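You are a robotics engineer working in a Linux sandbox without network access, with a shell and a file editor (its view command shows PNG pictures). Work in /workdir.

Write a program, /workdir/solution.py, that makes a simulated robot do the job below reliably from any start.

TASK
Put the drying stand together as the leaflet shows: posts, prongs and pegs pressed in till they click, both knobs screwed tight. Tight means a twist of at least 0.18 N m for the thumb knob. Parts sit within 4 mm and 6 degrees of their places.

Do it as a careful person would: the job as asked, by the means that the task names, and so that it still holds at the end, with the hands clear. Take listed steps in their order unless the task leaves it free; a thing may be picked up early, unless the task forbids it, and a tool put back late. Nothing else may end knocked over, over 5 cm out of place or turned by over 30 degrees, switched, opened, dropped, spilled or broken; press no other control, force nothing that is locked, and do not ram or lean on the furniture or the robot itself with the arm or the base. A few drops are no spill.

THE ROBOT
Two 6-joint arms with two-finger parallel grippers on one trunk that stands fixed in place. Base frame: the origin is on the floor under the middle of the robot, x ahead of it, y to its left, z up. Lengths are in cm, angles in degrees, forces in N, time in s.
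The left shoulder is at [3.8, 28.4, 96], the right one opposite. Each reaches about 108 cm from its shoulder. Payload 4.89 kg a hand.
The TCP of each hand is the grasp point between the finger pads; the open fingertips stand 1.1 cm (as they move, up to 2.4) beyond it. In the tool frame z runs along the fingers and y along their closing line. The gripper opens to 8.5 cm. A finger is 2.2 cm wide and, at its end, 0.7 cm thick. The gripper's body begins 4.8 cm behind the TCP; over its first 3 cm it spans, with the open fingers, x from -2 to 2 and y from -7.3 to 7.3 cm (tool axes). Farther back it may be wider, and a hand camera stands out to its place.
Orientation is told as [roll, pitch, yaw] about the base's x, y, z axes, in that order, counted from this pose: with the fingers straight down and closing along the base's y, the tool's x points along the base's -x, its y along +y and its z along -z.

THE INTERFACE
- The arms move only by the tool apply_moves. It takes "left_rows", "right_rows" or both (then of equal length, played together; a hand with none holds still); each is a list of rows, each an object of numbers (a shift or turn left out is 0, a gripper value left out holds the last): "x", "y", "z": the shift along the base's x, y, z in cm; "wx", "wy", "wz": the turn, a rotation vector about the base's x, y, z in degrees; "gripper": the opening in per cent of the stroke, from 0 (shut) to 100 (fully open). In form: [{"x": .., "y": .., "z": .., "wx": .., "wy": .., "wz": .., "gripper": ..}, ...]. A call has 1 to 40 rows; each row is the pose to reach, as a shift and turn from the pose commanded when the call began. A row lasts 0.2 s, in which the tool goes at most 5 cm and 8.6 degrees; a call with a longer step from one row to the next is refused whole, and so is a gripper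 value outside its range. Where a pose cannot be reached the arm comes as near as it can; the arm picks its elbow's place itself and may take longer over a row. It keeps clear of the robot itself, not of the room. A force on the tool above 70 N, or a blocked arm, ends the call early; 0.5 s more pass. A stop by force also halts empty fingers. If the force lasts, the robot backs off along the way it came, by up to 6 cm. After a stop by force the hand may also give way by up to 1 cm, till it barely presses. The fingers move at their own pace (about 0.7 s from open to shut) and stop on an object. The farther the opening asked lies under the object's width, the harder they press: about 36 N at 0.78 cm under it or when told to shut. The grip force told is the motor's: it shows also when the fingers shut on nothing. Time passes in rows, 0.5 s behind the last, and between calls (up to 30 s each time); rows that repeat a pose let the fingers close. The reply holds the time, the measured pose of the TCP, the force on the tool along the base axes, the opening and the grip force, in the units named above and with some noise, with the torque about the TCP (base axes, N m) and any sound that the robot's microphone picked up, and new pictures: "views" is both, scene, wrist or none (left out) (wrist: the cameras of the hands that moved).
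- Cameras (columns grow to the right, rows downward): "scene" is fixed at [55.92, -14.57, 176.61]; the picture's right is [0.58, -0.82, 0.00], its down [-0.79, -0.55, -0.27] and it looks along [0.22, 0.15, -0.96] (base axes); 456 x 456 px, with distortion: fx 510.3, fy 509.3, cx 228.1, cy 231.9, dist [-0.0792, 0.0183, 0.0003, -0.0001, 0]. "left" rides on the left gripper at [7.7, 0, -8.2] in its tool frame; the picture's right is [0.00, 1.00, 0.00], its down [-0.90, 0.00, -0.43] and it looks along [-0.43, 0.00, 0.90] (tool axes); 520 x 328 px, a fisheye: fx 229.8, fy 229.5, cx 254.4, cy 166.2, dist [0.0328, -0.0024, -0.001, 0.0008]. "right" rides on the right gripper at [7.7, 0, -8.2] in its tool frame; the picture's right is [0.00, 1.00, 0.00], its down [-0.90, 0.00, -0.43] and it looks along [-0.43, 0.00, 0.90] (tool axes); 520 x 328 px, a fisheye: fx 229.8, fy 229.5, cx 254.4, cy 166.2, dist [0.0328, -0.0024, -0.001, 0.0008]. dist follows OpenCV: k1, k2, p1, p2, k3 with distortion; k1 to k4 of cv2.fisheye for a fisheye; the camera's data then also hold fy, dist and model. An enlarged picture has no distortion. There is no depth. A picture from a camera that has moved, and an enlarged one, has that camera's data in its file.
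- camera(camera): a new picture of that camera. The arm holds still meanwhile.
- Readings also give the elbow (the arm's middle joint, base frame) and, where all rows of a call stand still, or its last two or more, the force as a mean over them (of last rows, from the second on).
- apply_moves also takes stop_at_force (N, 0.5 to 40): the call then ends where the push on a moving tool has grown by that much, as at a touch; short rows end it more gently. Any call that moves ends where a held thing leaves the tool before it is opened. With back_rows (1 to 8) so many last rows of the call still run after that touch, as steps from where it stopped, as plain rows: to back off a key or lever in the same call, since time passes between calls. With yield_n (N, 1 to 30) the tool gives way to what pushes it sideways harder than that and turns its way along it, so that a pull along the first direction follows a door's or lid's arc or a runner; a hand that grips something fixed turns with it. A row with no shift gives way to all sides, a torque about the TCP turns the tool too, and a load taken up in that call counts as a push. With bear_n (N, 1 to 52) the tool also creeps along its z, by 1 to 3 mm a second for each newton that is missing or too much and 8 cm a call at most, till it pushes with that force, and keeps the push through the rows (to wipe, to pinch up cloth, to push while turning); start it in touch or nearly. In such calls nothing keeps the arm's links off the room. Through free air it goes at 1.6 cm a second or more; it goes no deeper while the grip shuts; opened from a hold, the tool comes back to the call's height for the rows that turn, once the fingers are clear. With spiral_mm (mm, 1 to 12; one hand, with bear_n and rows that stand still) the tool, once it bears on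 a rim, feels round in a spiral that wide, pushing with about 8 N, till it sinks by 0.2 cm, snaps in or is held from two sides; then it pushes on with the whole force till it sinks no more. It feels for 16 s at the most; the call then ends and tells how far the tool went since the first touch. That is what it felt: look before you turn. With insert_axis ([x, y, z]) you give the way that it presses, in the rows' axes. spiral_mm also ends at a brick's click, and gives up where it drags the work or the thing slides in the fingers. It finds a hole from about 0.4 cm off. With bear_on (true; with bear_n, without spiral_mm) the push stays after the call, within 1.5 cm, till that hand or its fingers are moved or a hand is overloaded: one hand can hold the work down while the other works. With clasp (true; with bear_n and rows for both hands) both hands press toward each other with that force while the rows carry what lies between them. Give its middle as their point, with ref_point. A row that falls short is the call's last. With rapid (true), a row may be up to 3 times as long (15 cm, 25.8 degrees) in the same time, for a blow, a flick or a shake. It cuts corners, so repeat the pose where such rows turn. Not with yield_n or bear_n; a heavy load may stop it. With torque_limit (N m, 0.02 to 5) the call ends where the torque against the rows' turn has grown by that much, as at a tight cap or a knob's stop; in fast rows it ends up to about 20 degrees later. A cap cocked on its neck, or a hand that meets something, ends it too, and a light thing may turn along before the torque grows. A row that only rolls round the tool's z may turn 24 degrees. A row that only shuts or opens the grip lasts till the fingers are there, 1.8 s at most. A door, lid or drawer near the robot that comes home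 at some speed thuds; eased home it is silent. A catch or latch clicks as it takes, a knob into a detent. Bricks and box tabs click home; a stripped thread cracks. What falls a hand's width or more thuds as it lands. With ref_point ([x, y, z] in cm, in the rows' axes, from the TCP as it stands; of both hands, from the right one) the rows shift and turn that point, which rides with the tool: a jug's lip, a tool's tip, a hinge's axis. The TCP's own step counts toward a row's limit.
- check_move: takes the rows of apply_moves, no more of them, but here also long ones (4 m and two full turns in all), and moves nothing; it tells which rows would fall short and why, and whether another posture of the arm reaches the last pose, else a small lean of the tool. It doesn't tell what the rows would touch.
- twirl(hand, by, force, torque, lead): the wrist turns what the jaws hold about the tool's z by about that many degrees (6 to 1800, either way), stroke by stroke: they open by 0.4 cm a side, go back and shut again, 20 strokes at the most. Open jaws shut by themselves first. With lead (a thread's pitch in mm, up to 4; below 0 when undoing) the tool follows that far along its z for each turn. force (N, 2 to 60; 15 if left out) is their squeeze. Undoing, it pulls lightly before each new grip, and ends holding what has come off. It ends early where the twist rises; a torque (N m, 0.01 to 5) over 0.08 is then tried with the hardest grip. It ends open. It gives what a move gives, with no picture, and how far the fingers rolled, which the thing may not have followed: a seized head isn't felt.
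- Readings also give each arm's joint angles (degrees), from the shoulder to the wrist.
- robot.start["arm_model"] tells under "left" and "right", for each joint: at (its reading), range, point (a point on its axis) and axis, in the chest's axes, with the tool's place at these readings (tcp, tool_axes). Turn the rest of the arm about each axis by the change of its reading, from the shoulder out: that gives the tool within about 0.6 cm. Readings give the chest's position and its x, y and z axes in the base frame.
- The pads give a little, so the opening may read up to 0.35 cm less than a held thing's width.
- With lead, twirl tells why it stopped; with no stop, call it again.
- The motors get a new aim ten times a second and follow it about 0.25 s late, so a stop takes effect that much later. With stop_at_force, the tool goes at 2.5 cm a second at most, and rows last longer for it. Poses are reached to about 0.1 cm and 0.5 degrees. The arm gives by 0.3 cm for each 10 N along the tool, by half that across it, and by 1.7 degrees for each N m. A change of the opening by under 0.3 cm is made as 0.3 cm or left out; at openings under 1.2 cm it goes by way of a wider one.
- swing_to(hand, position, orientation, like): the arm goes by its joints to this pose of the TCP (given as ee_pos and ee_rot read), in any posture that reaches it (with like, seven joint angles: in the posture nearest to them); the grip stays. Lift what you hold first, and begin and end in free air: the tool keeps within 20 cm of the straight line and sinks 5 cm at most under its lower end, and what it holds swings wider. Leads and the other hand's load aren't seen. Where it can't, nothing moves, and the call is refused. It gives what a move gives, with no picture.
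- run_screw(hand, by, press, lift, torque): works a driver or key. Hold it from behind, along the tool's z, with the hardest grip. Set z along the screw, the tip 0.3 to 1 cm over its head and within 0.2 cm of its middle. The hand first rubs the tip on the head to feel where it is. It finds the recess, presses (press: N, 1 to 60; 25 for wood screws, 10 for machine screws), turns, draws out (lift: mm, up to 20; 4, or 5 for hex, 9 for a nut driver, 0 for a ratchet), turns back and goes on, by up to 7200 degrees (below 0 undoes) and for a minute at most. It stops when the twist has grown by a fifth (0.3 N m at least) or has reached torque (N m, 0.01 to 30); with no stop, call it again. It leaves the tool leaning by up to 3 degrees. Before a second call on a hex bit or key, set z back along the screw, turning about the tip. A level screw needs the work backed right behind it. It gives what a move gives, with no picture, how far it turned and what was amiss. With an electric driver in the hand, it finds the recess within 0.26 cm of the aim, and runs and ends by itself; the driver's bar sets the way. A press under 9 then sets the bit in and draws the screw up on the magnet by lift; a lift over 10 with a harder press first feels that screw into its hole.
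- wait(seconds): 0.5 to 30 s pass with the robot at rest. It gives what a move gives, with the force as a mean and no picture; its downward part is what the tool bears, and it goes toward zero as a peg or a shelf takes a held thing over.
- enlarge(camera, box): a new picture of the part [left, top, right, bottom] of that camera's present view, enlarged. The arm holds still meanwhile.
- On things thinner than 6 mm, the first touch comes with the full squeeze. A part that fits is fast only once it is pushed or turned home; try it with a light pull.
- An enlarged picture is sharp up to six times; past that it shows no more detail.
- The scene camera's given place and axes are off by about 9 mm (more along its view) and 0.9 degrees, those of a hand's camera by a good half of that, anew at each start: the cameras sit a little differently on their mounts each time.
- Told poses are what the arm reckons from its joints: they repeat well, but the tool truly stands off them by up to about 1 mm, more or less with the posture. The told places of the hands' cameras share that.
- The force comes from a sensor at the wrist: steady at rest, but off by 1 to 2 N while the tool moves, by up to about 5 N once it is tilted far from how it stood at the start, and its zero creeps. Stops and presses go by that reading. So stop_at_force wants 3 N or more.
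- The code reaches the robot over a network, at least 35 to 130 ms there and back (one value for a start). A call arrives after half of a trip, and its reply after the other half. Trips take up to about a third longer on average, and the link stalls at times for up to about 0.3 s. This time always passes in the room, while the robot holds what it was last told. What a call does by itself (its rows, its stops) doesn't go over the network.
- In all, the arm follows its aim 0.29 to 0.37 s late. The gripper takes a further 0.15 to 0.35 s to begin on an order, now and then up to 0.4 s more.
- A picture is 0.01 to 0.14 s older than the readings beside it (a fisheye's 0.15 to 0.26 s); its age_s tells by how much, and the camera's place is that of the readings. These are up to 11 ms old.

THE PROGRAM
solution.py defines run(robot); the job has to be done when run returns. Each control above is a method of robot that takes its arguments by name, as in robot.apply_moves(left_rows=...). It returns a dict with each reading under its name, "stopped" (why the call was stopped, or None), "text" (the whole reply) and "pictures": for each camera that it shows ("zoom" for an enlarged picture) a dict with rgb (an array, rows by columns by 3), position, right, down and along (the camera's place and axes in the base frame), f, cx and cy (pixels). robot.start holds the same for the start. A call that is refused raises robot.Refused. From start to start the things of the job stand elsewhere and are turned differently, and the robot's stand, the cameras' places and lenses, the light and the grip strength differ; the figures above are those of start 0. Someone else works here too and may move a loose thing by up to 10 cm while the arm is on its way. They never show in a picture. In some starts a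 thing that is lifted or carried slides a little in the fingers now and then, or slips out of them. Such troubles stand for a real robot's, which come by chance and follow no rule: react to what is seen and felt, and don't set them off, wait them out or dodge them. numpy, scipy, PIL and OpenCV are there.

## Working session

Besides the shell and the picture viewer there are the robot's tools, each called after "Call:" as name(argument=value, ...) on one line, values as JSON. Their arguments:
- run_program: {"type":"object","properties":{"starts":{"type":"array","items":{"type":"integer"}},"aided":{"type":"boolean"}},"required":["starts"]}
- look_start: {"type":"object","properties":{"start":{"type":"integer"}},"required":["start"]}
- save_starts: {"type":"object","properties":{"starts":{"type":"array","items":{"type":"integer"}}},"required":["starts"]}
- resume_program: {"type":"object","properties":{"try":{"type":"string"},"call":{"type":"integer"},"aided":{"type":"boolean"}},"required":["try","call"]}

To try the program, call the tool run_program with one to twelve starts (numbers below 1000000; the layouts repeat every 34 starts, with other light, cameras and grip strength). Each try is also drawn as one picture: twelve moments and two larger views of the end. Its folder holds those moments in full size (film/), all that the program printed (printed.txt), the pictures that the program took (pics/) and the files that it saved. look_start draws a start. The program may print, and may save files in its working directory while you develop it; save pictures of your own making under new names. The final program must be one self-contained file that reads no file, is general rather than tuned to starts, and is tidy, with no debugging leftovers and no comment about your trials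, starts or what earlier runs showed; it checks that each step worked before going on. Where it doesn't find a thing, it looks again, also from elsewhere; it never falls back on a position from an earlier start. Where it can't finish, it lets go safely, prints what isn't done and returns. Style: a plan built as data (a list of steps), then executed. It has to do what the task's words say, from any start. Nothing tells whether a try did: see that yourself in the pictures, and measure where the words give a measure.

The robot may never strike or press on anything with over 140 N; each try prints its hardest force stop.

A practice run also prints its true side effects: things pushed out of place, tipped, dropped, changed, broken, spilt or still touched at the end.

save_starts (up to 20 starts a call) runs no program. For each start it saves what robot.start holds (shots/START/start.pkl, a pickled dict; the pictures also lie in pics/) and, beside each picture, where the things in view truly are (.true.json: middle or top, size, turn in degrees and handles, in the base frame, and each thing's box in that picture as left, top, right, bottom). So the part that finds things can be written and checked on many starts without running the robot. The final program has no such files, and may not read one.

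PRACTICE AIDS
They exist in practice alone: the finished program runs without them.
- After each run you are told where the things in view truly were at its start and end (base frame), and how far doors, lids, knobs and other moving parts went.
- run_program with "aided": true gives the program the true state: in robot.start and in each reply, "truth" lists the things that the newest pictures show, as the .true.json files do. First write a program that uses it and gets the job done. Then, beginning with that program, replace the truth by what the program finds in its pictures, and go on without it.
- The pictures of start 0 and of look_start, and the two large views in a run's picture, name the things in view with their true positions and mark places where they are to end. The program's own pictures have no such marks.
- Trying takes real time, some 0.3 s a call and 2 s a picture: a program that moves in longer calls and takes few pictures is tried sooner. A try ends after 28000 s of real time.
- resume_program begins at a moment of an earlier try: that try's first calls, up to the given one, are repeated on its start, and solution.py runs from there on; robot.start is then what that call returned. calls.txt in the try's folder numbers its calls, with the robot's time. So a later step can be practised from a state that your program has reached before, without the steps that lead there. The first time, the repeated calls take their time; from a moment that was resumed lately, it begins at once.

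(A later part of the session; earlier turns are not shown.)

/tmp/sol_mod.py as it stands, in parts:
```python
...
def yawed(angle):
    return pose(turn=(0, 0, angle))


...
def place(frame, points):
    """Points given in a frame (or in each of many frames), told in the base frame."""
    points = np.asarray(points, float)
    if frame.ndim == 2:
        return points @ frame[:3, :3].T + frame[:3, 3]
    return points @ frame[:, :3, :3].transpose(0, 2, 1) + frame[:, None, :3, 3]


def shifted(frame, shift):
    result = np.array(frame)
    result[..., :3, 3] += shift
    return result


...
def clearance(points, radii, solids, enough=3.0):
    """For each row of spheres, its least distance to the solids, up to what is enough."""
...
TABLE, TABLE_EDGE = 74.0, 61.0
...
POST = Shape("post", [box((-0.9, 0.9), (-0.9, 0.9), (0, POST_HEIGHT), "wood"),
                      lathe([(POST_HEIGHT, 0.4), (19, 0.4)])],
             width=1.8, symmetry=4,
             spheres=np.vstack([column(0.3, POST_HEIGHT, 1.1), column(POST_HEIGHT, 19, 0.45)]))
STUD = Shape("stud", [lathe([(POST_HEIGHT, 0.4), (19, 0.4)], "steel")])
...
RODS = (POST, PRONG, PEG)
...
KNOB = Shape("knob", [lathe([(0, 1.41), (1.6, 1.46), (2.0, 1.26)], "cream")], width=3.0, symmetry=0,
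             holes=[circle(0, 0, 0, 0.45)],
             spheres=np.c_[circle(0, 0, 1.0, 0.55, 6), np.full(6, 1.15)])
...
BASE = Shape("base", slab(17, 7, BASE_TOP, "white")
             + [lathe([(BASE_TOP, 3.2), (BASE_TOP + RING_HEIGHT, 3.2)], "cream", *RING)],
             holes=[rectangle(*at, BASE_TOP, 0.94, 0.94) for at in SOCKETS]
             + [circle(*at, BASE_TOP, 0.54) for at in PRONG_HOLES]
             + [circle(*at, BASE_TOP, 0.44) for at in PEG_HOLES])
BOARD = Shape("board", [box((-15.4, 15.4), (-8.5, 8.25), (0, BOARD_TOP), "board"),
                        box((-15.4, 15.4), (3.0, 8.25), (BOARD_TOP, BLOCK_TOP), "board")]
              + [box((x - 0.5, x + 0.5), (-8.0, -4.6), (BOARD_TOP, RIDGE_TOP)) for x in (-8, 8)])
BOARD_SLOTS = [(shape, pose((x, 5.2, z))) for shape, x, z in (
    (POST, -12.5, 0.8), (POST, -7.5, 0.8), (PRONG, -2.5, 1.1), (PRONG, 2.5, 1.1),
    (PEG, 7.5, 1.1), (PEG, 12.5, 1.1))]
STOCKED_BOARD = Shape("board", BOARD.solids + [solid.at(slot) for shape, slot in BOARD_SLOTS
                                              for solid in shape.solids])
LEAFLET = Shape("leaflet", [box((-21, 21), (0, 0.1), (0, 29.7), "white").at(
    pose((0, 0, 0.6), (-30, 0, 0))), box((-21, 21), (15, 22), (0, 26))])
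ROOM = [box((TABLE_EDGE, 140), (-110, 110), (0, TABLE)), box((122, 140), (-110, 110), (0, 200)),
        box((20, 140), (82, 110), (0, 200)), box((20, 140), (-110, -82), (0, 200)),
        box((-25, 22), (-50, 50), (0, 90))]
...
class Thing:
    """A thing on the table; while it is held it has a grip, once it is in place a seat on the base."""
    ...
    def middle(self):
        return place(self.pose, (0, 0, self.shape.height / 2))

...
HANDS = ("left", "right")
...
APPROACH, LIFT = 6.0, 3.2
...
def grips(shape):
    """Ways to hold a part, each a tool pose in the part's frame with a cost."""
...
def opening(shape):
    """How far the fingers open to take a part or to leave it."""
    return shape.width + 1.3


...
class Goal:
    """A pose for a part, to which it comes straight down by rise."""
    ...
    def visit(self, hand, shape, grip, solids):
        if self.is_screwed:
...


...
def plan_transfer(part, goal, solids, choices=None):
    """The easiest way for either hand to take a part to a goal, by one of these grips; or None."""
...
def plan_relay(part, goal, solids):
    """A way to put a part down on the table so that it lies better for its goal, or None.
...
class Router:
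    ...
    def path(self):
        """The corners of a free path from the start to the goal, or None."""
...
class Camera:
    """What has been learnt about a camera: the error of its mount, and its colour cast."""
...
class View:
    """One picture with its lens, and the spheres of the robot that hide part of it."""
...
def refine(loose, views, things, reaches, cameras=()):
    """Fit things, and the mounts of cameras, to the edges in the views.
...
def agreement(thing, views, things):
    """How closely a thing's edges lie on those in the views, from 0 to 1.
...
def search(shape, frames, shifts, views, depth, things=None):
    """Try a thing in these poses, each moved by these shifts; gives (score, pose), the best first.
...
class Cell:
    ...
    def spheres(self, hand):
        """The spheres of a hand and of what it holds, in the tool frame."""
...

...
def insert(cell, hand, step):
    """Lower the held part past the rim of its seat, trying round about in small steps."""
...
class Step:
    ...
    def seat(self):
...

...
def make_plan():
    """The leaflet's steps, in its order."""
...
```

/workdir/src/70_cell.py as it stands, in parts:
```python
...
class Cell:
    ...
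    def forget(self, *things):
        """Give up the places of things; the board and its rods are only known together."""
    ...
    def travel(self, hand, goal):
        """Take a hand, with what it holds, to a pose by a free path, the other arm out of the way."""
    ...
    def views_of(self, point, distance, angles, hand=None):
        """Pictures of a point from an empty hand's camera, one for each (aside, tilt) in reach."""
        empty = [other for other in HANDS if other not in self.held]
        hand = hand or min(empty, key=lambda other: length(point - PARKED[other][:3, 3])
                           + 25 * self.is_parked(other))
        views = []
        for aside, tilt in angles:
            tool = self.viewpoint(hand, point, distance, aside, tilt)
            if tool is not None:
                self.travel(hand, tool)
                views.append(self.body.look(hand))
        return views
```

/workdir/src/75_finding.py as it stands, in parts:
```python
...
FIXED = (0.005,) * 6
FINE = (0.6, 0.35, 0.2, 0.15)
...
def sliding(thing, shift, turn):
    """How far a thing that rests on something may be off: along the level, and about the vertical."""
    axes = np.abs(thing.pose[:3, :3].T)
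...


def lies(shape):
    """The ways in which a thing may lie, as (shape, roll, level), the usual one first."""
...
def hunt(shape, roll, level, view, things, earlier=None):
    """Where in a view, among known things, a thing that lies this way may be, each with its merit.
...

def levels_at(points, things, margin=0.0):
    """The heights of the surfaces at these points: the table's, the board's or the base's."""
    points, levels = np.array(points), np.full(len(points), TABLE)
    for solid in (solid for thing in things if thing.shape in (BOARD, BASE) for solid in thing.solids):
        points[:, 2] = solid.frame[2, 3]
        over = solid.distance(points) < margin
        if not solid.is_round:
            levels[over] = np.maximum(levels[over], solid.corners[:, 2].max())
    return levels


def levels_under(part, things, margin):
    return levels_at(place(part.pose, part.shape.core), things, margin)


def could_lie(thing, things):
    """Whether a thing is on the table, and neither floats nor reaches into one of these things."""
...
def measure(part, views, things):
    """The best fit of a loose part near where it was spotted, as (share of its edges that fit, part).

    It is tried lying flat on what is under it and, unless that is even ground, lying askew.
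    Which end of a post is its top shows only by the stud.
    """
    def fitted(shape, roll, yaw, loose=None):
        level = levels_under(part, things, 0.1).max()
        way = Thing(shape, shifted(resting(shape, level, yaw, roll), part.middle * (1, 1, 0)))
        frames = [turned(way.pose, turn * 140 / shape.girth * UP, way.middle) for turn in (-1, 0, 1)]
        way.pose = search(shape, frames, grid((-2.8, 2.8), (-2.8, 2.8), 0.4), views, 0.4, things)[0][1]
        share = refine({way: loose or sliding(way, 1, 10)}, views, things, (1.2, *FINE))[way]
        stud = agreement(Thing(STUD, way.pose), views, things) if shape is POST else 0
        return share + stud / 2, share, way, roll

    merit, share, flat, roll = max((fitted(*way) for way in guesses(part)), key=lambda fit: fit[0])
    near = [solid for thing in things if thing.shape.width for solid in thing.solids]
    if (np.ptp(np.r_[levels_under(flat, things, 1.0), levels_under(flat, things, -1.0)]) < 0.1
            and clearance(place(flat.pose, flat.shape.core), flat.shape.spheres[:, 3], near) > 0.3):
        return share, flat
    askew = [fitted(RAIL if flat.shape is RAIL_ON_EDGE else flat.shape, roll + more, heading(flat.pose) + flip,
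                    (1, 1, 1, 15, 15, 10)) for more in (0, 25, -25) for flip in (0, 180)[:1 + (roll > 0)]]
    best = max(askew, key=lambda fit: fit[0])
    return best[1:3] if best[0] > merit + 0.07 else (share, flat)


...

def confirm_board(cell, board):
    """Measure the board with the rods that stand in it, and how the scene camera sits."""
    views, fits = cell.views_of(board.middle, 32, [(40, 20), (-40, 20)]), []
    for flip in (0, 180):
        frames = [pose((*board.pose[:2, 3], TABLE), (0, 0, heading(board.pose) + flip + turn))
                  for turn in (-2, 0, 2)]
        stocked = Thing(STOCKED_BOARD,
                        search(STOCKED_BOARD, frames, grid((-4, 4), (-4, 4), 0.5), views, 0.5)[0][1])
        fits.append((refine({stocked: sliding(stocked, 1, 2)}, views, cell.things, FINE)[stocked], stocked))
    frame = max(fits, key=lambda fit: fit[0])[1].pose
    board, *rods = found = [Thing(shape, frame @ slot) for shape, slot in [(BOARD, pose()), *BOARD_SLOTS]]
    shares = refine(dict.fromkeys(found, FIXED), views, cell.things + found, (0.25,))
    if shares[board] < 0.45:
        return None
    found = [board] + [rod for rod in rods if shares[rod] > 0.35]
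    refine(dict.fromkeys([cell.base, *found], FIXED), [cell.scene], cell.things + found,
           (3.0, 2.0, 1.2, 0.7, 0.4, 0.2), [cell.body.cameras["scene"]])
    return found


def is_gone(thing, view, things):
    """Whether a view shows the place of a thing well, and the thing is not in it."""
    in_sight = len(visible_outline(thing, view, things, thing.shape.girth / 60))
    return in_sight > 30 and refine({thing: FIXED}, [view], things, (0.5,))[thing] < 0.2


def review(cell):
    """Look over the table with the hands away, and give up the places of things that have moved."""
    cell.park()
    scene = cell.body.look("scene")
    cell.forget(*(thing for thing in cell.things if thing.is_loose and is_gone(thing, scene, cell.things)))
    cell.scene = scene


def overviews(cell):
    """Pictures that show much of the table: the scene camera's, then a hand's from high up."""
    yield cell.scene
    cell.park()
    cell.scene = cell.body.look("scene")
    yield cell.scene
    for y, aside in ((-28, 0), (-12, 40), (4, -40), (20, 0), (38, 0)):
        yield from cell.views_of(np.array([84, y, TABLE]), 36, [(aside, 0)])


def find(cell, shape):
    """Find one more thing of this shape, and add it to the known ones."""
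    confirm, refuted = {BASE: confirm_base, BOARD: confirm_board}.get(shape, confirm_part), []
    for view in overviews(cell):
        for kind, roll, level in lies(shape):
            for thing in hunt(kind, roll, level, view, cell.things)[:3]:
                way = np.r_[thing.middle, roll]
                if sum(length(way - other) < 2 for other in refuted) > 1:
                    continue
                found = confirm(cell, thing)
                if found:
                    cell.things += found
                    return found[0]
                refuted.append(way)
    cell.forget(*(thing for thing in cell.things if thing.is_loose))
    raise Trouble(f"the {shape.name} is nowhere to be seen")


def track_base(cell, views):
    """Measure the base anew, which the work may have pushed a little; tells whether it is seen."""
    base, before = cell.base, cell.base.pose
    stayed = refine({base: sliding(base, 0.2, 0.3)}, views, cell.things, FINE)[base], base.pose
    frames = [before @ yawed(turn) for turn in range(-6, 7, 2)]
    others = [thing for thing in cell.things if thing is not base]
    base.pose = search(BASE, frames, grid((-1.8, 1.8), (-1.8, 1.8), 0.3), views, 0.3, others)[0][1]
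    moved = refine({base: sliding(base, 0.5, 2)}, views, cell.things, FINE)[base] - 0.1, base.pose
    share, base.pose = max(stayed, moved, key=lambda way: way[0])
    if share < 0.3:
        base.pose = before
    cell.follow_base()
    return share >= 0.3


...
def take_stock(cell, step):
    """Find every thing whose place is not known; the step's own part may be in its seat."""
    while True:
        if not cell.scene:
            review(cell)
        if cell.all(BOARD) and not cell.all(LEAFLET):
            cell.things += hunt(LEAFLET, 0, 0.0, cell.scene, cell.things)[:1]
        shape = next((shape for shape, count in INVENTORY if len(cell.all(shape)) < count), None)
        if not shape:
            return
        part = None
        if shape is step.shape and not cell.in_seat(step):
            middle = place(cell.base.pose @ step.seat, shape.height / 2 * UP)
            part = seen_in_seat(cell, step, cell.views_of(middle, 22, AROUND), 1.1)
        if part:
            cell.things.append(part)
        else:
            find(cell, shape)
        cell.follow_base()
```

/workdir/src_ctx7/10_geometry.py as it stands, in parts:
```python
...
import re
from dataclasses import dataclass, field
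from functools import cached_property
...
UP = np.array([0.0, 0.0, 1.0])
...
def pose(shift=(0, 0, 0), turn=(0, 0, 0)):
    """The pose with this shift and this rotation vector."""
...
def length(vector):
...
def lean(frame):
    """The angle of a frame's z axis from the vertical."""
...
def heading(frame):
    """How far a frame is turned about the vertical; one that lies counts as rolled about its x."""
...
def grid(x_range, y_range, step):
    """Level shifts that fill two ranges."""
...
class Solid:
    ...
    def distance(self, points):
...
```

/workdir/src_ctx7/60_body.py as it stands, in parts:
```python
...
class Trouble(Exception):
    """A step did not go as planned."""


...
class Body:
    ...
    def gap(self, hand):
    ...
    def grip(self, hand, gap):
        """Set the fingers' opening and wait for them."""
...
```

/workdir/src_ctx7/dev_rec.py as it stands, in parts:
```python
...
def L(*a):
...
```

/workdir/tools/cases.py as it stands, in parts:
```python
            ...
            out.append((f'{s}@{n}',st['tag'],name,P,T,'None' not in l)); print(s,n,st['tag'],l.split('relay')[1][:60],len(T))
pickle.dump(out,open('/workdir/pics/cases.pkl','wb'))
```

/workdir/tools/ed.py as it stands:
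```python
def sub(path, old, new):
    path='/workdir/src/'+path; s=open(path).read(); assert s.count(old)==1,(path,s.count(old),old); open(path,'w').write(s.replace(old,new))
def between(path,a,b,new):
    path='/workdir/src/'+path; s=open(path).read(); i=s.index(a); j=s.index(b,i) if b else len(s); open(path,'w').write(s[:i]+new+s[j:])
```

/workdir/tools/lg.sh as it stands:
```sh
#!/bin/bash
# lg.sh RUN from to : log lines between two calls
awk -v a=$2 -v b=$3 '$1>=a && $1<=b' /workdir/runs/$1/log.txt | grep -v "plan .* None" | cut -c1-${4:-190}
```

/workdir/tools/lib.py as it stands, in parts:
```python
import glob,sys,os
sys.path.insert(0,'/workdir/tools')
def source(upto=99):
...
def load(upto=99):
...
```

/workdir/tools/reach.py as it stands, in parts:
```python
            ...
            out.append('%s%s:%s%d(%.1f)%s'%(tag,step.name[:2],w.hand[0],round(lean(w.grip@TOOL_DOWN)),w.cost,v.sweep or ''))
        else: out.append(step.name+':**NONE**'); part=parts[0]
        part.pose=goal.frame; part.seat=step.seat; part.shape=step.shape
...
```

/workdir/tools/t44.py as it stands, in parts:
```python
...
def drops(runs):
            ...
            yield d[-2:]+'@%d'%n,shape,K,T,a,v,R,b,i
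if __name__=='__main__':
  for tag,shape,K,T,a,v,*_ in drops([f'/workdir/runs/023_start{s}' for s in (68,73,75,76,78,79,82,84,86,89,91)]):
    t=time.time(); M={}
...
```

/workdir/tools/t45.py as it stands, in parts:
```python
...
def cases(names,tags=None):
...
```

View /workdir/pics/sheet.png

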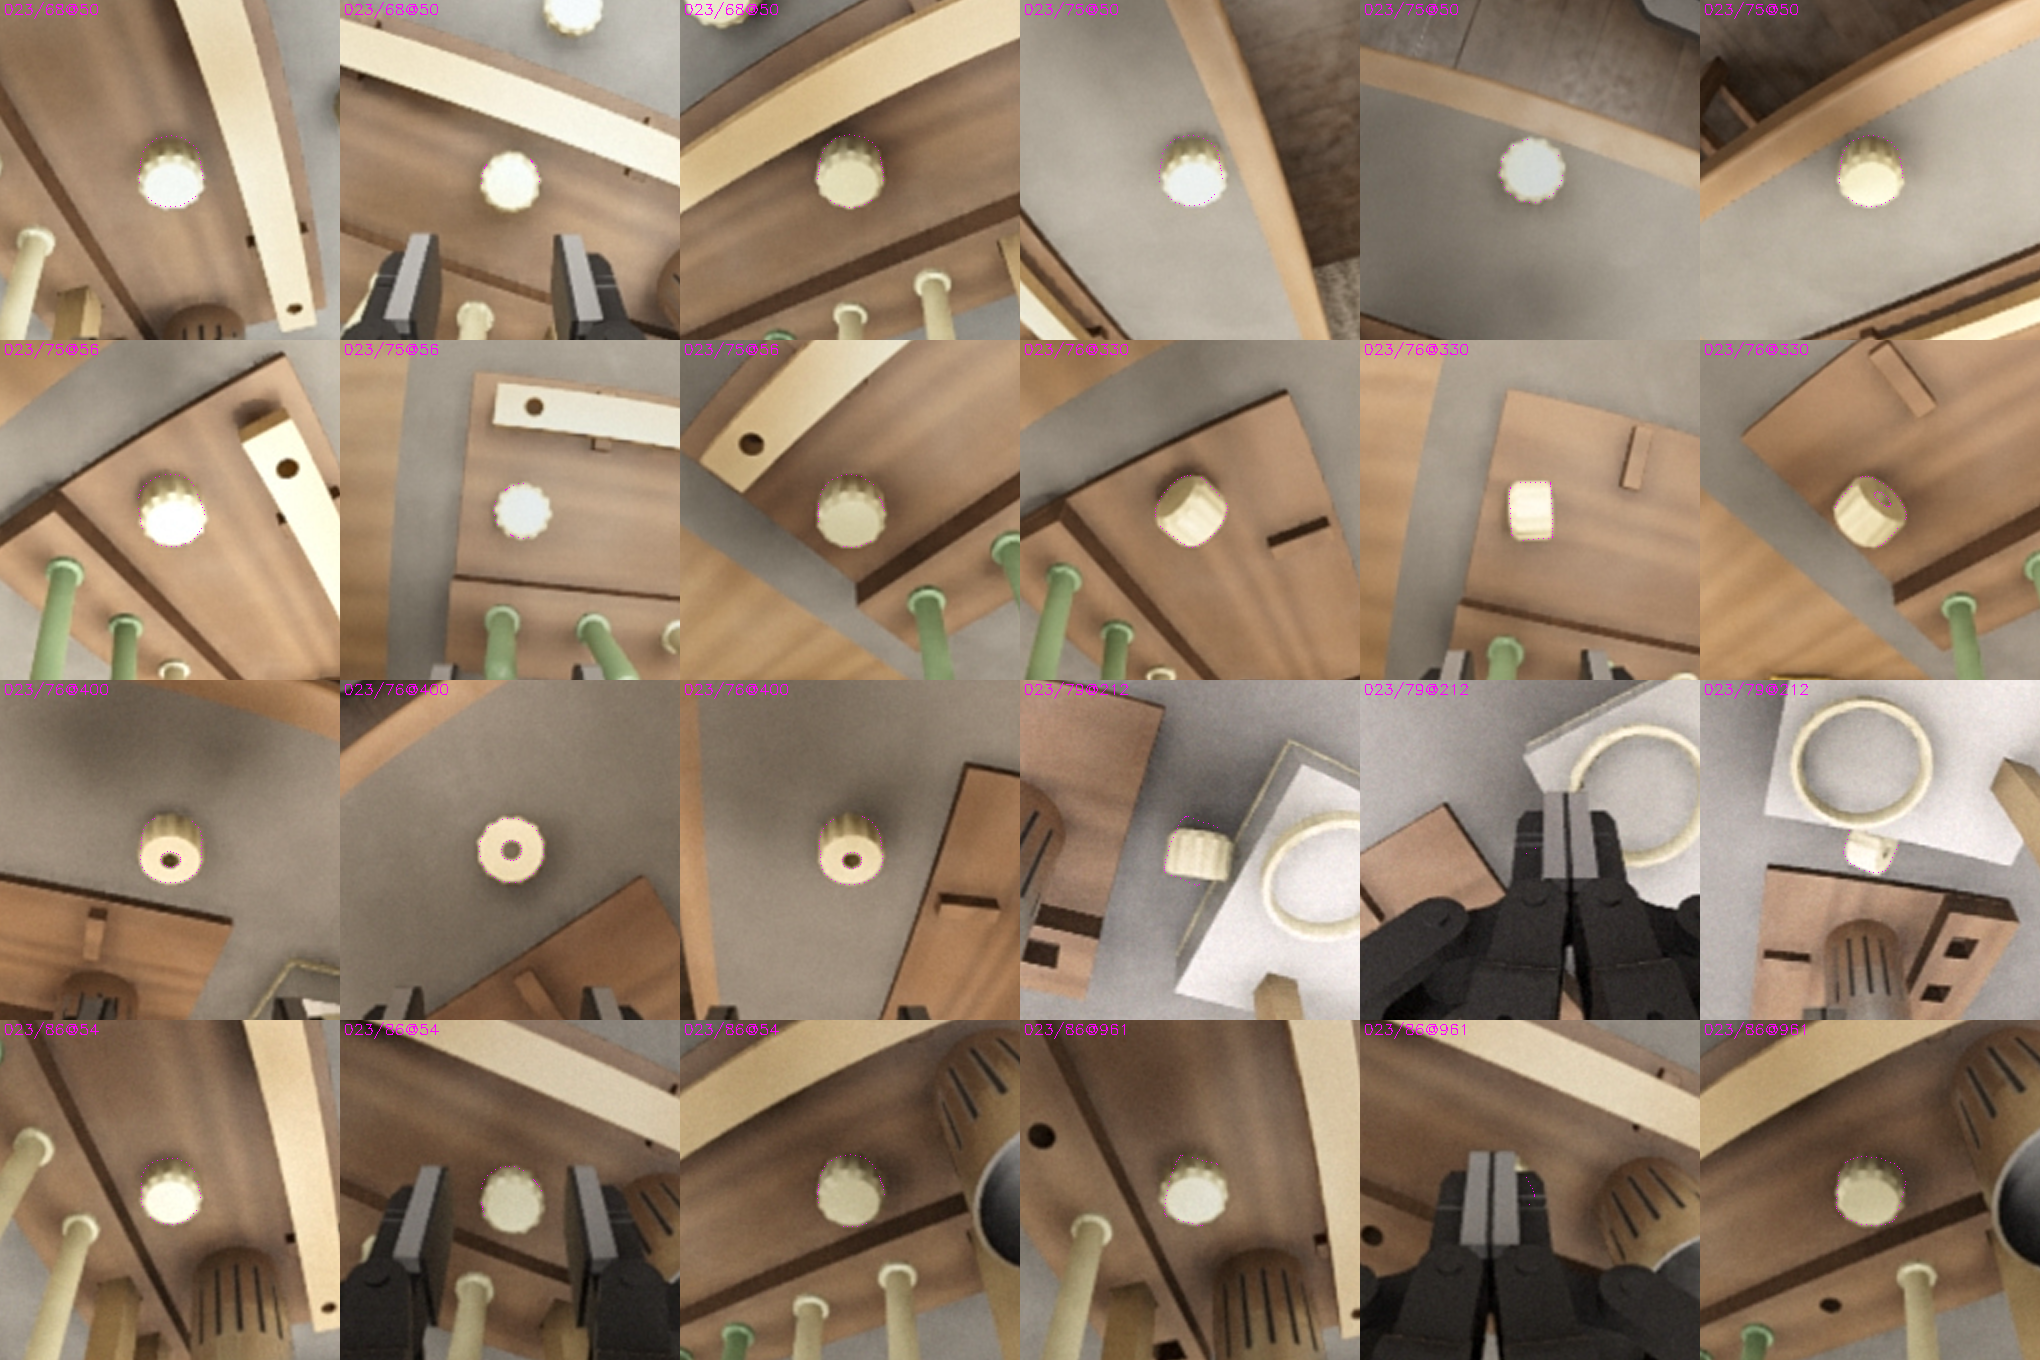

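```bash
cd /workdir; python - <<'E'
import sys; sys.path.insert(0,'/workdir/tools')
from ed import *
sub('10_geometry.py','from dataclasses import dataclass, field','from dataclasses import dataclass, field, replace')
between('75_finding.py','def levels_at(','def levels_under(','''def levels_at(points, things, margin=0.0):
    """The heights of the surfaces at these points: the table's, the board's or the base's."""
    levels = np.full(len(points), TABLE)
    for solid in (solid for thing in things if thing.shape in (BOARD, BASE) for solid in thing.solids):
        if not solid.is_round:
            over = replace(solid, half=solid.half + 99 * UP).distance(points) < margin
            levels[over] = np.maximum(levels[over], solid.corners[:, 2].max())
    return levels


''')
sub('75_finding.py','''    near = [solid for thing in things if thing.shape.width for solid in thing.solids]
''','''    near = [solid for thing in things for solid in thing.solids if thing.shape.width or solid.is_round]
''')
sub('70_cell.py','''                self.travel(hand, tool)
                views.append''','''                self.travel(hand, tool)
                if self.body.gap(hand) < KNOB.width:
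                    self.body.grip(hand, opening(KNOB))
                views.append''')
between('75_finding.py','def confirm_board(','def is_gone(','''def confirm_board(cell, board):
    """Measure the board with the rods that stand in it, and how the scene camera sits."""
    views, fits = cell.views_of(board.pose[:3, 3] + UP, 32, [(40, 20), (-40, 20)]), []
    for flip in (0, 180) if views else ():
        frames = [pose((*board.pose[:2, 3], TABLE), (0, 0, heading(board.pose) + flip + turn))
                  for turn in (-2, 0, 2)]
        bare = Thing(BOARD, search(board.shape, frames, grid((-4, 4), (-4, 4), 0.5), views, 0.5)[0][1])
        refine({bare: sliding(bare, 1, 2)}, views, cell.things, FINE)
        found = [bare] + [Thing(shape, bare.pose @ slot) for shape, slot in BOARD_SLOTS]
        shares = refine(dict.fromkeys(found, FIXED), views, cell.things + found, (0.25,))
        if shares[bare] > 0.62 and could_lie(bare, cell.things):
            fits.append({thing: share for thing, share in shares.items() if share > 0.4})
    if not fits:
        return None
    found = list(max(fits, key=lambda shares: sum(shares.values())))
    refine(dict.fromkeys([cell.base, *found], FIXED), [cell.scene], cell.things + found,
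           (3.0, 2.0, 1.2, 0.7, 0.4, 0.2), [cell.body.cameras["scene"]])
    return found


''')
sub('75_finding.py','''    cell.scene = scene

''','''    cell.scene, cell.first_scene = scene, cell.first_scene or scene

''')
between('75_finding.py','def overviews(','def track_base(','''def overviews(cell):
    """Pictures that show much of the table: the scene camera's, then a hand's from high up."""
    yield cell.scene
    review(cell)
    yield cell.scene
    for y, aside in ((-28, 0), (-12, 40), (4, -40), (20, 0), (38, 0)):
        yield from cell.views_of(np.array([86, y, TABLE]), 36, [(aside, 0)])


def sightings(cell, shape):
    """Where a thing of this shape may be, the likeliest place first; for each, how it may lie there.

    The base and the board are first sought where they were, a part where the table has changed.
    """
    if not shape.width:
        yield from [[thing] for thing in cell.lost
                    if thing.shape is shape and not is_gone(thing, cell.scene, cell.things)][:1]
    for view in overviews(cell):
        rounds = [(lies(shape)[:1], None), (lies(shape)[1:], None)]
        if shape.width and view is cell.scene and view is not cell.first_scene:
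            rounds = [(lies(shape), cell.first_scene), (lies(shape), None)]
        elif shape in RODS or view is not cell.scene:
            rounds = [(lies(shape), None)]
        for ways, earlier in rounds:
            merits = {thing: merit for way in ways
                      for thing, merit in hunt(*way, view, cell.things, earlier).items()}
            ranked = sorted(merits, key=merits.get, reverse=True)
            for _ in range(3 if view is cell.scene else 2):
                near = [thing for thing in ranked if length(thing.middle - ranked[0].middle) < shape.girth / 6]
                rivals = {(thing.shape, lean(thing.pose) > 45): thing for thing in near[::-1]}
                if near:
                    yield [near[0]] + [thing for thing in rivals.values() if thing is not near[0]] * bool(shape.width)
                ranked = [thing for thing in ranked if thing not in near]


def find(cell, shape):
    """Find one more thing of this shape, and add it to the known ones."""
    confirm, refuted = {BASE: confirm_base, BOARD: confirm_board}.get(shape, confirm_part), []
    for rivals in sightings(cell, shape):
        if sum(length(rivals[0].middle - middle) < 2 for middle in refuted) < 2:
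            found = confirm(cell, *rivals)
            if found:
                cell.things += found
                return found[0]
            refuted.append(rivals[0].middle)
    cell.forget(*(thing for thing in cell.things if thing.is_loose))
    raise Trouble(f"the {shape.name} is nowhere to be seen", weight=3)


''')
sub('75_finding.py','''            cell.things += hunt(LEAFLET, 0, 0.0, cell.scene, cell.things)[:1]
''','''            merits = hunt(LEAFLET, 0, 0.0, cell.scene, cell.things)
            cell.things += sorted(merits, key=merits.get)[-1:]
''')
sub('60_body.py','''    """A step did not go as planned."""
''','''    """A step did not go as planned; weight tells how much patience that uses up."""

    def __init__(self, why, weight=1):
        super().__init__(why)
        self.weight = weight
''')
E
cd tools; cat > t46.py <<'E'
# board hunts with the new rounds, on recorded scenes; confirm_board on recorded views
from st import *
import time,glob
S=load(); globals().update({k:v for k,v in vars(S).items() if not k.startswith('__')})
part=int(sys.argv[1]); L=pickle.load(open('/workdir/pics/scenes.pkl','rb')); t=time.time(); n=0
for tag,pic,screens,mount,W in L[part::2]:
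    v=View(pic,Camera(),screens); W=[Thing(globals()[n],p) for n,p in W]
    H=[t for t in W if t.shape is BOARD]; K=[t for t in W if t.shape is BASE]
    if not H: continue
    M=hunt(STOCKED_BOARD,0,0.,v,K); C=sorted(M,key=M.get)[::-1]; n+=1
    d=[length((c.pose-H[0].pose)[:2,3]) for c in C]
    print('%.1f/%.1f'%(M[C[0]],M[C[1]] if len(C)>1 else 0) if d and d[0]<4 else '**%s%s**'%(tag,np.round(d,0)),end=' ',flush=True)
print('\n',(time.time()-t)/n)
E
python t46.py 0 > /tmp/a.txt & python t46.py 1 > /tmp/b.txt; wait; cat /tmp/a.txt /tmp/b.txt
```

```text
2.1/1.3 2.2/1.2 2.2/1.1 1.9/1.2 2.1/1.1 2.2/1.1 1.9/1.4 2.0/1.0 2.2/1.1 2.1/1.1 2.2/1.4 2.2/1.2 2.1/1.3 2.1/1.1 2.0/0.0 2.1/1.1 2.1/1.1 1.6/1.3 2.1/1.3 2.0/1.1 2.3/1.2 2.1/1.1 2.1/1.1 2.0/1.1 2.2/1.2 2.1/1.2 2.1/1.2 2.1/1.2 1.9/1.4 2.1/1.2 2.1/1.3 2.0/1.1 2.1/1.0 
 11.324052796219334
2.2/1.2 2.1/1.4 2.1/1.1 2.2/1.0 2.2/1.2 2.2/1.1 2.0/1.3 2.1/1.2 2.2/1.2 2.0/1.1 2.0/1.3 2.2/1.2 2.0/1.2 2.0/1.1 2.3/1.2 2.2/1.3 2.1/1.1 1.9/1.1 2.1/1.2 2.1/1.1 2.2/1.6 1.8/1.0 2.2/1.6 2.1/1.1 2.2/1.4 2.1/1.2 2.1/1.1 2.2/1.2 2.1/1.1 2.2/1.2 2.2/1.2 1.9/1.5 2.1/1.1 
 11.052985285267685
```

```bash
cd /workdir; python - <<'E'
import sys; sys.path.insert(0,'/workdir/tools')
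from ed import *
between('75_finding.py','        bare = Thing(BOARD, search(','    refine(dict.fromkeys([cell.base','''        stocked = Thing(STOCKED_BOARD,
                        search(STOCKED_BOARD, frames, grid((-4, 4), (-4, 4), 0.5), views, 0.5)[0][1])
        refine({stocked: sliding(stocked, 1, 2)}, views, cell.things, FINE)
        found = [Thing(shape, stocked.pose @ slot) for shape, slot in [(BOARD, pose()), *BOARD_SLOTS]]
        shares = refine(dict.fromkeys(found, FIXED), views, cell.things + found, (0.25,))
        if shares[found[0]] > 0.62 and could_lie(found[0], cell.things):
            found = [thing for thing in found if shares[thing] > 0.4]
            fits.append((sum(map(shares.get, found)) - 0.1 * bool(flip), found))
    if not fits:
        return None
    found = max(fits, key=lambda fit: fit[0])[1]
''')
E
cd tools; cat > mk_cases.py <<'E'
from t44 import *
out=[]
for tag,shape,K,T,a,v,R,b,i in drops([f'/workdir/runs/023_start{s}' for s in (68,73,75,76,78,79,82,84,86,89,91)]):
    if not T or T[-1]['centre'][0]>110 or T[-1]['centre'][0]<55 or tag=='68@290': continue
    o=T[-1]; M={}
    for way in lies(shape):
        if (way[1]>0)==(45<o['tilt']): M.update(hunt(*way,v,K,a))
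    C=[c for c in M if length((c.middle-o['centre'])[:2])<4]
    if not C: print(tag,'none'); continue
    c=max(C,key=lambda c:M[c]-.2*length((c.middle-o['centre'])[:2]))
    P=pose(turn=(0,0,heading(c.pose)))@pose(turn=(o['tilt'] if o['tilt']>45 else 0,0,0)); t=Thing(shape,P); t.pose=shifted(P,o['centre']-t.middle)
    if shape is POST and o['tilt']>45: # choose the end that collides less
        P=yawed(180)@P; u=Thing(shape,P); u.pose=shifted(P,o['centre']-u.middle)
        if agreement(Thing(STUD,u.pose),[v],K)>agreement(Thing(STUD,t.pose),[v],K): t=u
    if shape is KNOB and o['tilt']>45 or tag=='75@687':
        for tg,sp,K2,views,T2,old in __import__('t45').cases([shape.name.upper()],[tag[:3]]):
            if T2 and length(np.subtract(T2['centre'],o['centre']))<1:
                views=[View.__new__(View) for _ in views] and views; break
    nm=lambda t:next(k for k,v in vars(S).items() if v is t.shape)
    out.append((tag,nm(t),t.pose,[(nm(k),k.pose,k.seat) for k in K]))
pickle.dump(out,open('/workdir/pics/cases.pkl','wb')); print(len(out))
E
sed -i '/if shape is KNOB and o/,/break$/d' mk_cases.py; python mk_cases.py
cat > t47.py <<'E'
# planner on the real drop cases
from st import *
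import time
S=load(); globals().update({k:v for k,v in vars(S).items() if not k.startswith('__')})
def plan_cases(tags=None):
    for tag,name,P,K in pickle.load(open('/workdir/pics/cases.pkl','rb')):
        if tags and not any(t in tag for t in tags): continue
        K=[Thing(globals()[n],p,None,s) for n,p,s in K]; part=Thing(globals()[name],P); base=K[[k.shape for k in K].index(BASE)]
        step=[s for s in make_plan() if s.shape is part.shape and not any(k.seat is not None and k.shape is s.shape and length(k.seat[:2,3]-s.spot)<1 for k in K)][0]
        yield tag,part,K,step.goal(base),ROOM+[s for k in K for s in k.solids]
if __name__=='__main__':
  for tag,part,K,goal,solids in plan_cases(sys.argv[1:]):
    t=time.time(); d=plan_transfer(part,goal,solids) if not(part.shape is KNOB and lean(part.pose)>6) else None
    r=d or plan_relay(part,goal,solids)
    print(tag,part.shape.name,part.middle.round(0),'y%d t%d'%(heading(part.pose),lean(part.pose)),'direct' if d else 'relay' if r else '**NONE**','%.1f'%r.cost if r else '','%.0fs'%(time.time()-t),flush=True)
E
python t47.py
```

```text
78@61 none
26
68@124 post [89. 23. 84.] y58 t0 **NONE**  0s
73@88 post [92. 24. 78.] y-178 t90 direct 2.6 0s
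73@278 peg [81. 14. 75.] y82 t92 relay 1.1 1s
75@98 post [91. 12. 78.] y-176 t90 direct 2.6 0s
75@189 prong [102.   6.  75.] y-2 t91 **NONE**  0s
75@355 peg [87.  2. 75.] y179 t92 direct 4.4 0s
75@687 holder [82.  3. 77.] y-58 t90 direct 1.9 0s
76@313 knob [ 80. -24.  76.] y11 t90 relay 2.8 2s
78@652 prong [93.  9. 78.] y164 t91 direct 3.3 0s
79@196 knob [80. -3. 76.] y-80 t126 **NONE**  1s
79@369 peg [84. -7. 76.] y-153 t94 direct 3.4 0s
82@88 post [84. 16. 75.] y-81 t90 relay 5.2 1s
82@291 prong [87.  7. 77.] y112 t90 relay 2.8 1s
82@412 peg [80. -2. 76.] y27 t92 direct 1.4 0s
84@62 post [84. 11. 82.] y0 t47 direct 3.1 0s
84@229 post [88. 32. 75.] y-179 t90 **NONE**  0s
84@400 peg [84.  3. 76.] y-170 t95 relay 3.2 1s
84@531 holder [79.  5. 79.] y0 t0 direct 1.7 0s
86@66 post [88. 21. 84.] y6 t0 direct 0.2 0s
86@1005 peg [88.  8. 75.] y-30 t92 direct 3.7 0s
86@1281 holder [75. 14. 82.] y0 t0 direct 0.0 0s
89@160 post [94. 15. 78.] y99 t93 relay 2.7 0s
89@370 knob [71. -5. 75.] y0 t0 direct 2.4 0s
89@499 peg [63.  1. 75.] y147 t92 direct 1.0 0s
91@62 post [90. -3. 78.] y-167 t90 direct 3.7 0s
91@244 post [97. 14. 75.] y144 t90 relay 6.9 0s
```

```bash
cd /workdir/tools; cat > t48.py <<'E'
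from t47 import *
for tag,part,K,goal,solids in plan_cases(['68@124']):
    print([F(S,k) for k in K])
    print(clearance(place(part.pose,part.shape.core),part.shape.spheres[:,3],solids[1:]))
    for g,c in list(grips(POST))[:8]:
        print([(Goal(part.pose,LIFT).visit(h,POST,g,solids) is not None, goal.visit(h,POST,g,solids) is not None) for h in HANDS])
E
python t48.py
```

```text
['base(81.33,21.34,74.00 y-90.7 t0.0)', 'board(82.40,-16.57,74.00 y-90.1 t0.0)', 'post(85.79,9.29,74.80 y-90.7 t0.0)', 'prong(87.60,-14.08,75.10 y-90.1 t0.0)', 'prong(87.59,-19.08,75.10 y-90.1 t0.0)', 'peg(87.58,-24.08,75.10 y-90.1 t0.0)', 'peg(87.57,-29.08,75.10 y-90.1 t0.0)', 'leaflet(101.59,3.33,74.73 y-76.3 t0.8)', 'rail(76.13,-16.62,75.80 y89.9 t0.0)', 'holder(82.23,-2.08,74.80 y-8.4 t0.0)', 'knob(70.49,-14.80,74.00 y-1.9 t0.0)', 'knob(80.12,-14.81,74.80 y4.7 t0.0)']
-0.15849322643475117
[(False, True), (False, False)]
[(False, True), (False, False)]
[(False, True), (False, False)]
[(False, True), (False, False)]
[(False, True), (False, False)]
[(False, True), (False, False)]
[(False, True), (False, False)]
[(False, True), (False, False)]
```

```bash
cd /workdir; bash tools/lg.sh 023_start76 160 232 150 | grep -v "more\|plan" | head -24; echo; bash tools/lg.sh 023_start86 140 175 190 | grep -v "more\|plan" | head -14; echo; bash tools/lg.sh 023_start82 439 475 190 | grep -v "more" | head -16
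```

```text
160 t337    stroke 40 40 z 96.82 F [0.46 0.64 5.06] tw -0.03 gap 2.89
163 t341   fast False
168 t351   down 4.00 -> 0.89 lat [0.00 -0.01] F [-0.14 0.14 1.36]
170 t355    stroke 40 40 z 96.82 F [0.76 0.54 5.16] tw -0.03 gap 2.89
173 t359   fast False
178 t368   down 4.00 -> 0.88 lat [-0.01 0.03] F [-0.14 0.34 1.26]
180 t373    stroke 40 40 z 96.80 F [1.16 0.84 4.76] tw -0.04 gap 2.89
183 t377   fast False
188 t387   down 4.00 -> 0.87 lat [0.01 -0.04] F [-0.34 0.34 1.66]
190 t391    stroke 40 40 z 96.81 F [0.66 0.34 3.26] tw -0.03 gap 2.89
193 t395   fast False
198 t405   down 4.00 -> 0.87 lat [0.06 0.06] F [-0.04 0.04 1.36]
200 t409    stroke 40 40 z 96.78 F [1.06 0.54 5.36] tw -0.05 gap 2.89
203 t413   fast False
208 t423   down 4.00 -> 0.88 lat [-0.03 -0.02] F [-0.24 0.14 0.56]
210 t427    stroke 40 40 z 96.81 F [0.26 0.94 4.36] tw -0.07 gap 2.89
213 t431   fast False
216 t439 TROUBLE the knob does not catch its thread
216 t439 == knob 1
220 t442   load a [0.35 0.35] dfoot [-0.22 0.03 0.03] rot [0.05 0.63 -0.01] knob(87.81,13.77,96.83 y69.0 t0.5) T[88.0, 14.4, 97.1] z96.0 y-1 t0 gap 2.
223 t446   lined q [0.87 0.87] base(83.33,25.60,74.00 y-90.8 t0.0) sweep 180 turn [0.18 -0.16 0.18]
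226 t452   down 4.00 -> 0.88 lat [-0.03 -0.00] F [-0.25 -0.20 0.88]
229 t458   down 4.00 -> 0.78 lat [-0.02 -0.04] F [0.25 -0.30 0.98]
231 t462    stroke 40 40 z 96.81 F [0.35 0.60 3.98] tw -0.04 gap 2.89

143 t322  measure post(99.74,7.73,75.53 y-138.7 t90.0) -> [0.52 post(100.13,8.05,74.90 y-138.5 t90.0)]
143 t322 found post(100.13,8.05,74.90 y-138.5 t90.0) T[95.1, 13.8, 74.9] z74.0 y132 t90 q [0.67 0.39 0.05 0.52 0.52]
149 t336   reach left post(100.03,7.96,74.90 y-138.5 t90.0) T[95.1, 13.8, 74.9] z74.0 y132 t90 q [0.84 0.98] sweep 0.00
150 t337   grip 25.00 1.81
152 t340   load a [0.89 0.90 0.90] dfoot [0.17 -0.03 0.02] rot [0.22 -0.50 -0.01] post(99.89,7.91,78.28 y-138.6 t90.5) T[95.0, 13.7, 78.1] z77.2 y57 t90 gap 1.81
155 t346   load a [0.81 0.69 0.82] dfoot [-0.13 0.11 -0.06] rot [-0.07 0.50 0.04] post(74.97,39.56,79.83 y-1.1 t0.4) T[74.9, 39.6, 87.3] z77.8 y-1 t180 gap 1.81
156 t348   lined q [0.76 0.63] base(79.18,27.53,74.00 y88.8 t0.0) sweep 0.00 turn [0.06 0.41 -0.11]
159 t354   down 4.00 -> 2.66 lat [0.05 -0.05] F [0.46 -0.18 1.43]
162 t359   down 4.00 -> 2.71 lat [0.01 -0.03] F [0.06 -0.18 1.13]
165 t364   down 4.00 -> 2.71 lat [0.04 0.06] F [-0.04 0.02 1.03]
168 t370   down 4.00 -> 2.73 lat [-0.05 -0.07] F [0.56 0.02 1.03]
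171 t375   down 4.00 -> 2.69 lat [-0.01 -0.06] F [-0.04 -0.08 0.93]
174 t380   down 4.00 -> 2.71 lat [-0.02 0.06] F [-0.04 -0.28 1.23]

439 t950  measure peg(81.90,-6.36,75.83 y-152.8 t92.4) -> [0.80 peg(82.01,-6.43,75.83 y-152.6 t92.4)]
439 t950 found peg(82.01,-6.43,75.83 y-152.6 t92.4) T[79.7, -2.2, 75.6] z74.2 y-152 t92 q [0.80 0.49 0.83 0.43 0.81]
439 t950  plan peg [right 4.00 tilt 62.00 [-2.25 0.00 4.00]] 0.4s
446 t967   reach right peg(81.97,-6.52,75.83 y-152.5 t92.4) T[79.7, -2.2, 75.6] z74.2 y-152 t92 q [0.88 0.70] sweep 0.00
447 t969   grip 29.00 1.29
449 t972   load a [0.83 0.80 0.83] dfoot [0.01 -0.02 0.02] rot [0.09 -0.13 -0.01] peg(81.99,-6.49,79.08 y-152.5 t92.5) T[79.8, -2.2, 78.8] z77.4 y-151 t92 gap 1.29
452 t979   load a [0.80 0.78 0.71] dfoot [-0.11 0.06 -0.12] rot [0.05 1.17 0.03] peg(74.97,27.35,79.90 y40.1 t0.8) T[75.0, 27.3, 84.7] z79.9 y110 t1 gap 1.29
455 t984   lined q [0.59 0.68] base(74.78,34.20,74.00 y-69.4 t0.0) sweep 0.00 turn [-0.11 -0.03 0.60]
458 t990   down 4.00 -> 1.38 lat [0.05 0.00] F [-0.36 -0.44 0.82]
461 t996   down 4.00 -> 1.48 lat [0.01 -0.00] F [0.14 -0.34 1.12]
464 t1001   down 4.00 -> 1.50 lat [-0.02 -0.00] F [-0.06 -0.24 0.92]
467 t1007   down 4.00 -> 1.48 lat [-0.09 -0.00] F [0.34 -0.84 0.82]
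470 t1012   down 4.00 -> 1.51 lat [0.01 -0.06] F [0.24 0.46 1.22]
473 t1018   down 4.00 -> 1.52 lat [-0.01 0.03] F [0.04 -0.44 1.12]
```

```bash
cd /workdir/tools; python calls.py 023_start82 450 456 | cut -c1-110; python t41.py 023_start82 451 452 ; grep -m3 "^4[5-9].*sits\|^5.*sits" ../runs/023_start82/log.txt | cut -c1-200;  bash lg.sh 023_start82 480 500 190 | grep -v "more" | head
```

```text
450 t978.7 r 28 {'x': -6.92, 'y': 28.68, 'z': 2.7, 'wx': 96.52, 'wy': -18.82, 'wz': -58.72} {} P [73.15, 25.88
451 camera {'camera': 'right'}
452 enlarge {'camera': 'right', 'box': [216, 90, 311, 184]}
453 t980.8 r 3 {'x': 0.16, 'y': 0.06, 'z': 0.39, 'wx': -0.82, 'wy': 2.25} {} P [73.34, 25.92, 84.21] R [2.1, -
454 t982.2 r 3 {'x': -0.1, 'y': -0.04, 'z': -0.36, 'wx': 0.55, 'wy': -1.5} {} P [73.21, 25.89, 83.9] R [0.5, -
455 t983.5 r 3 {} {} P [73.21, 25.89, 83.9] R [0.5, -61.0, 39.6] F [1.7, 0.8, 3.1] [1.96, 0.64, 2.88] T [-0.29
456 t985.7 r 7 {'x': -0.68, 'y': -0.38, 'z': -1.56} {'stop_at_force': 8.0} P [72.51, 25.52, 82.3] R [0.5, -61.
585 t1226   sits holder(76.88,21.23,77.32 y-69.3 t1.9) 0.75 T[77.1, 21.1, 81.8] z77.4 y-173 t0 base(75.33,34.53,73.99 y-69.7 t0.0) T[75.3, 34.5, 76.1] z74.0 y-69 t0
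480 t1032 TROUBLE the peg does not go in
480 t1032 == peg 2
484 t1035   load a [0.78 0.78 0.77] dfoot [-0.04 -0.03 -0.00] rot [-0.13 0.24 -0.00] peg(74.29,27.08,79.76 y40.6 t0.1) T[74.4, 27.1, 84.5] z79.8 y111 t1 gap 1.29
485 t1037   lined q [0.60 0.42] base(74.89,34.33,73.99 y-69.4 t0.0) sweep 0.00 turn [-0.09 0.04 0.06]
488 t1043   down 4.00 -> 1.38 lat [-0.01 0.00] F [-0.56 0.21 0.99]
491 t1049   down 4.00 -> 1.49 lat [-0.01 -0.00] F [-0.36 -0.09 0.89]
494 t1055   down 4.00 -> 1.50 lat [0.06 -0.02] F [-0.16 0.01 0.29]
497 t1061   down 4.00 -> 1.53 lat [-0.02 -0.04] F [0.44 0.11 0.99]
500 t1066   down 4.00 -> 1.50 lat [-0.02 -0.02] F [-0.26 -0.09 0.59]
```

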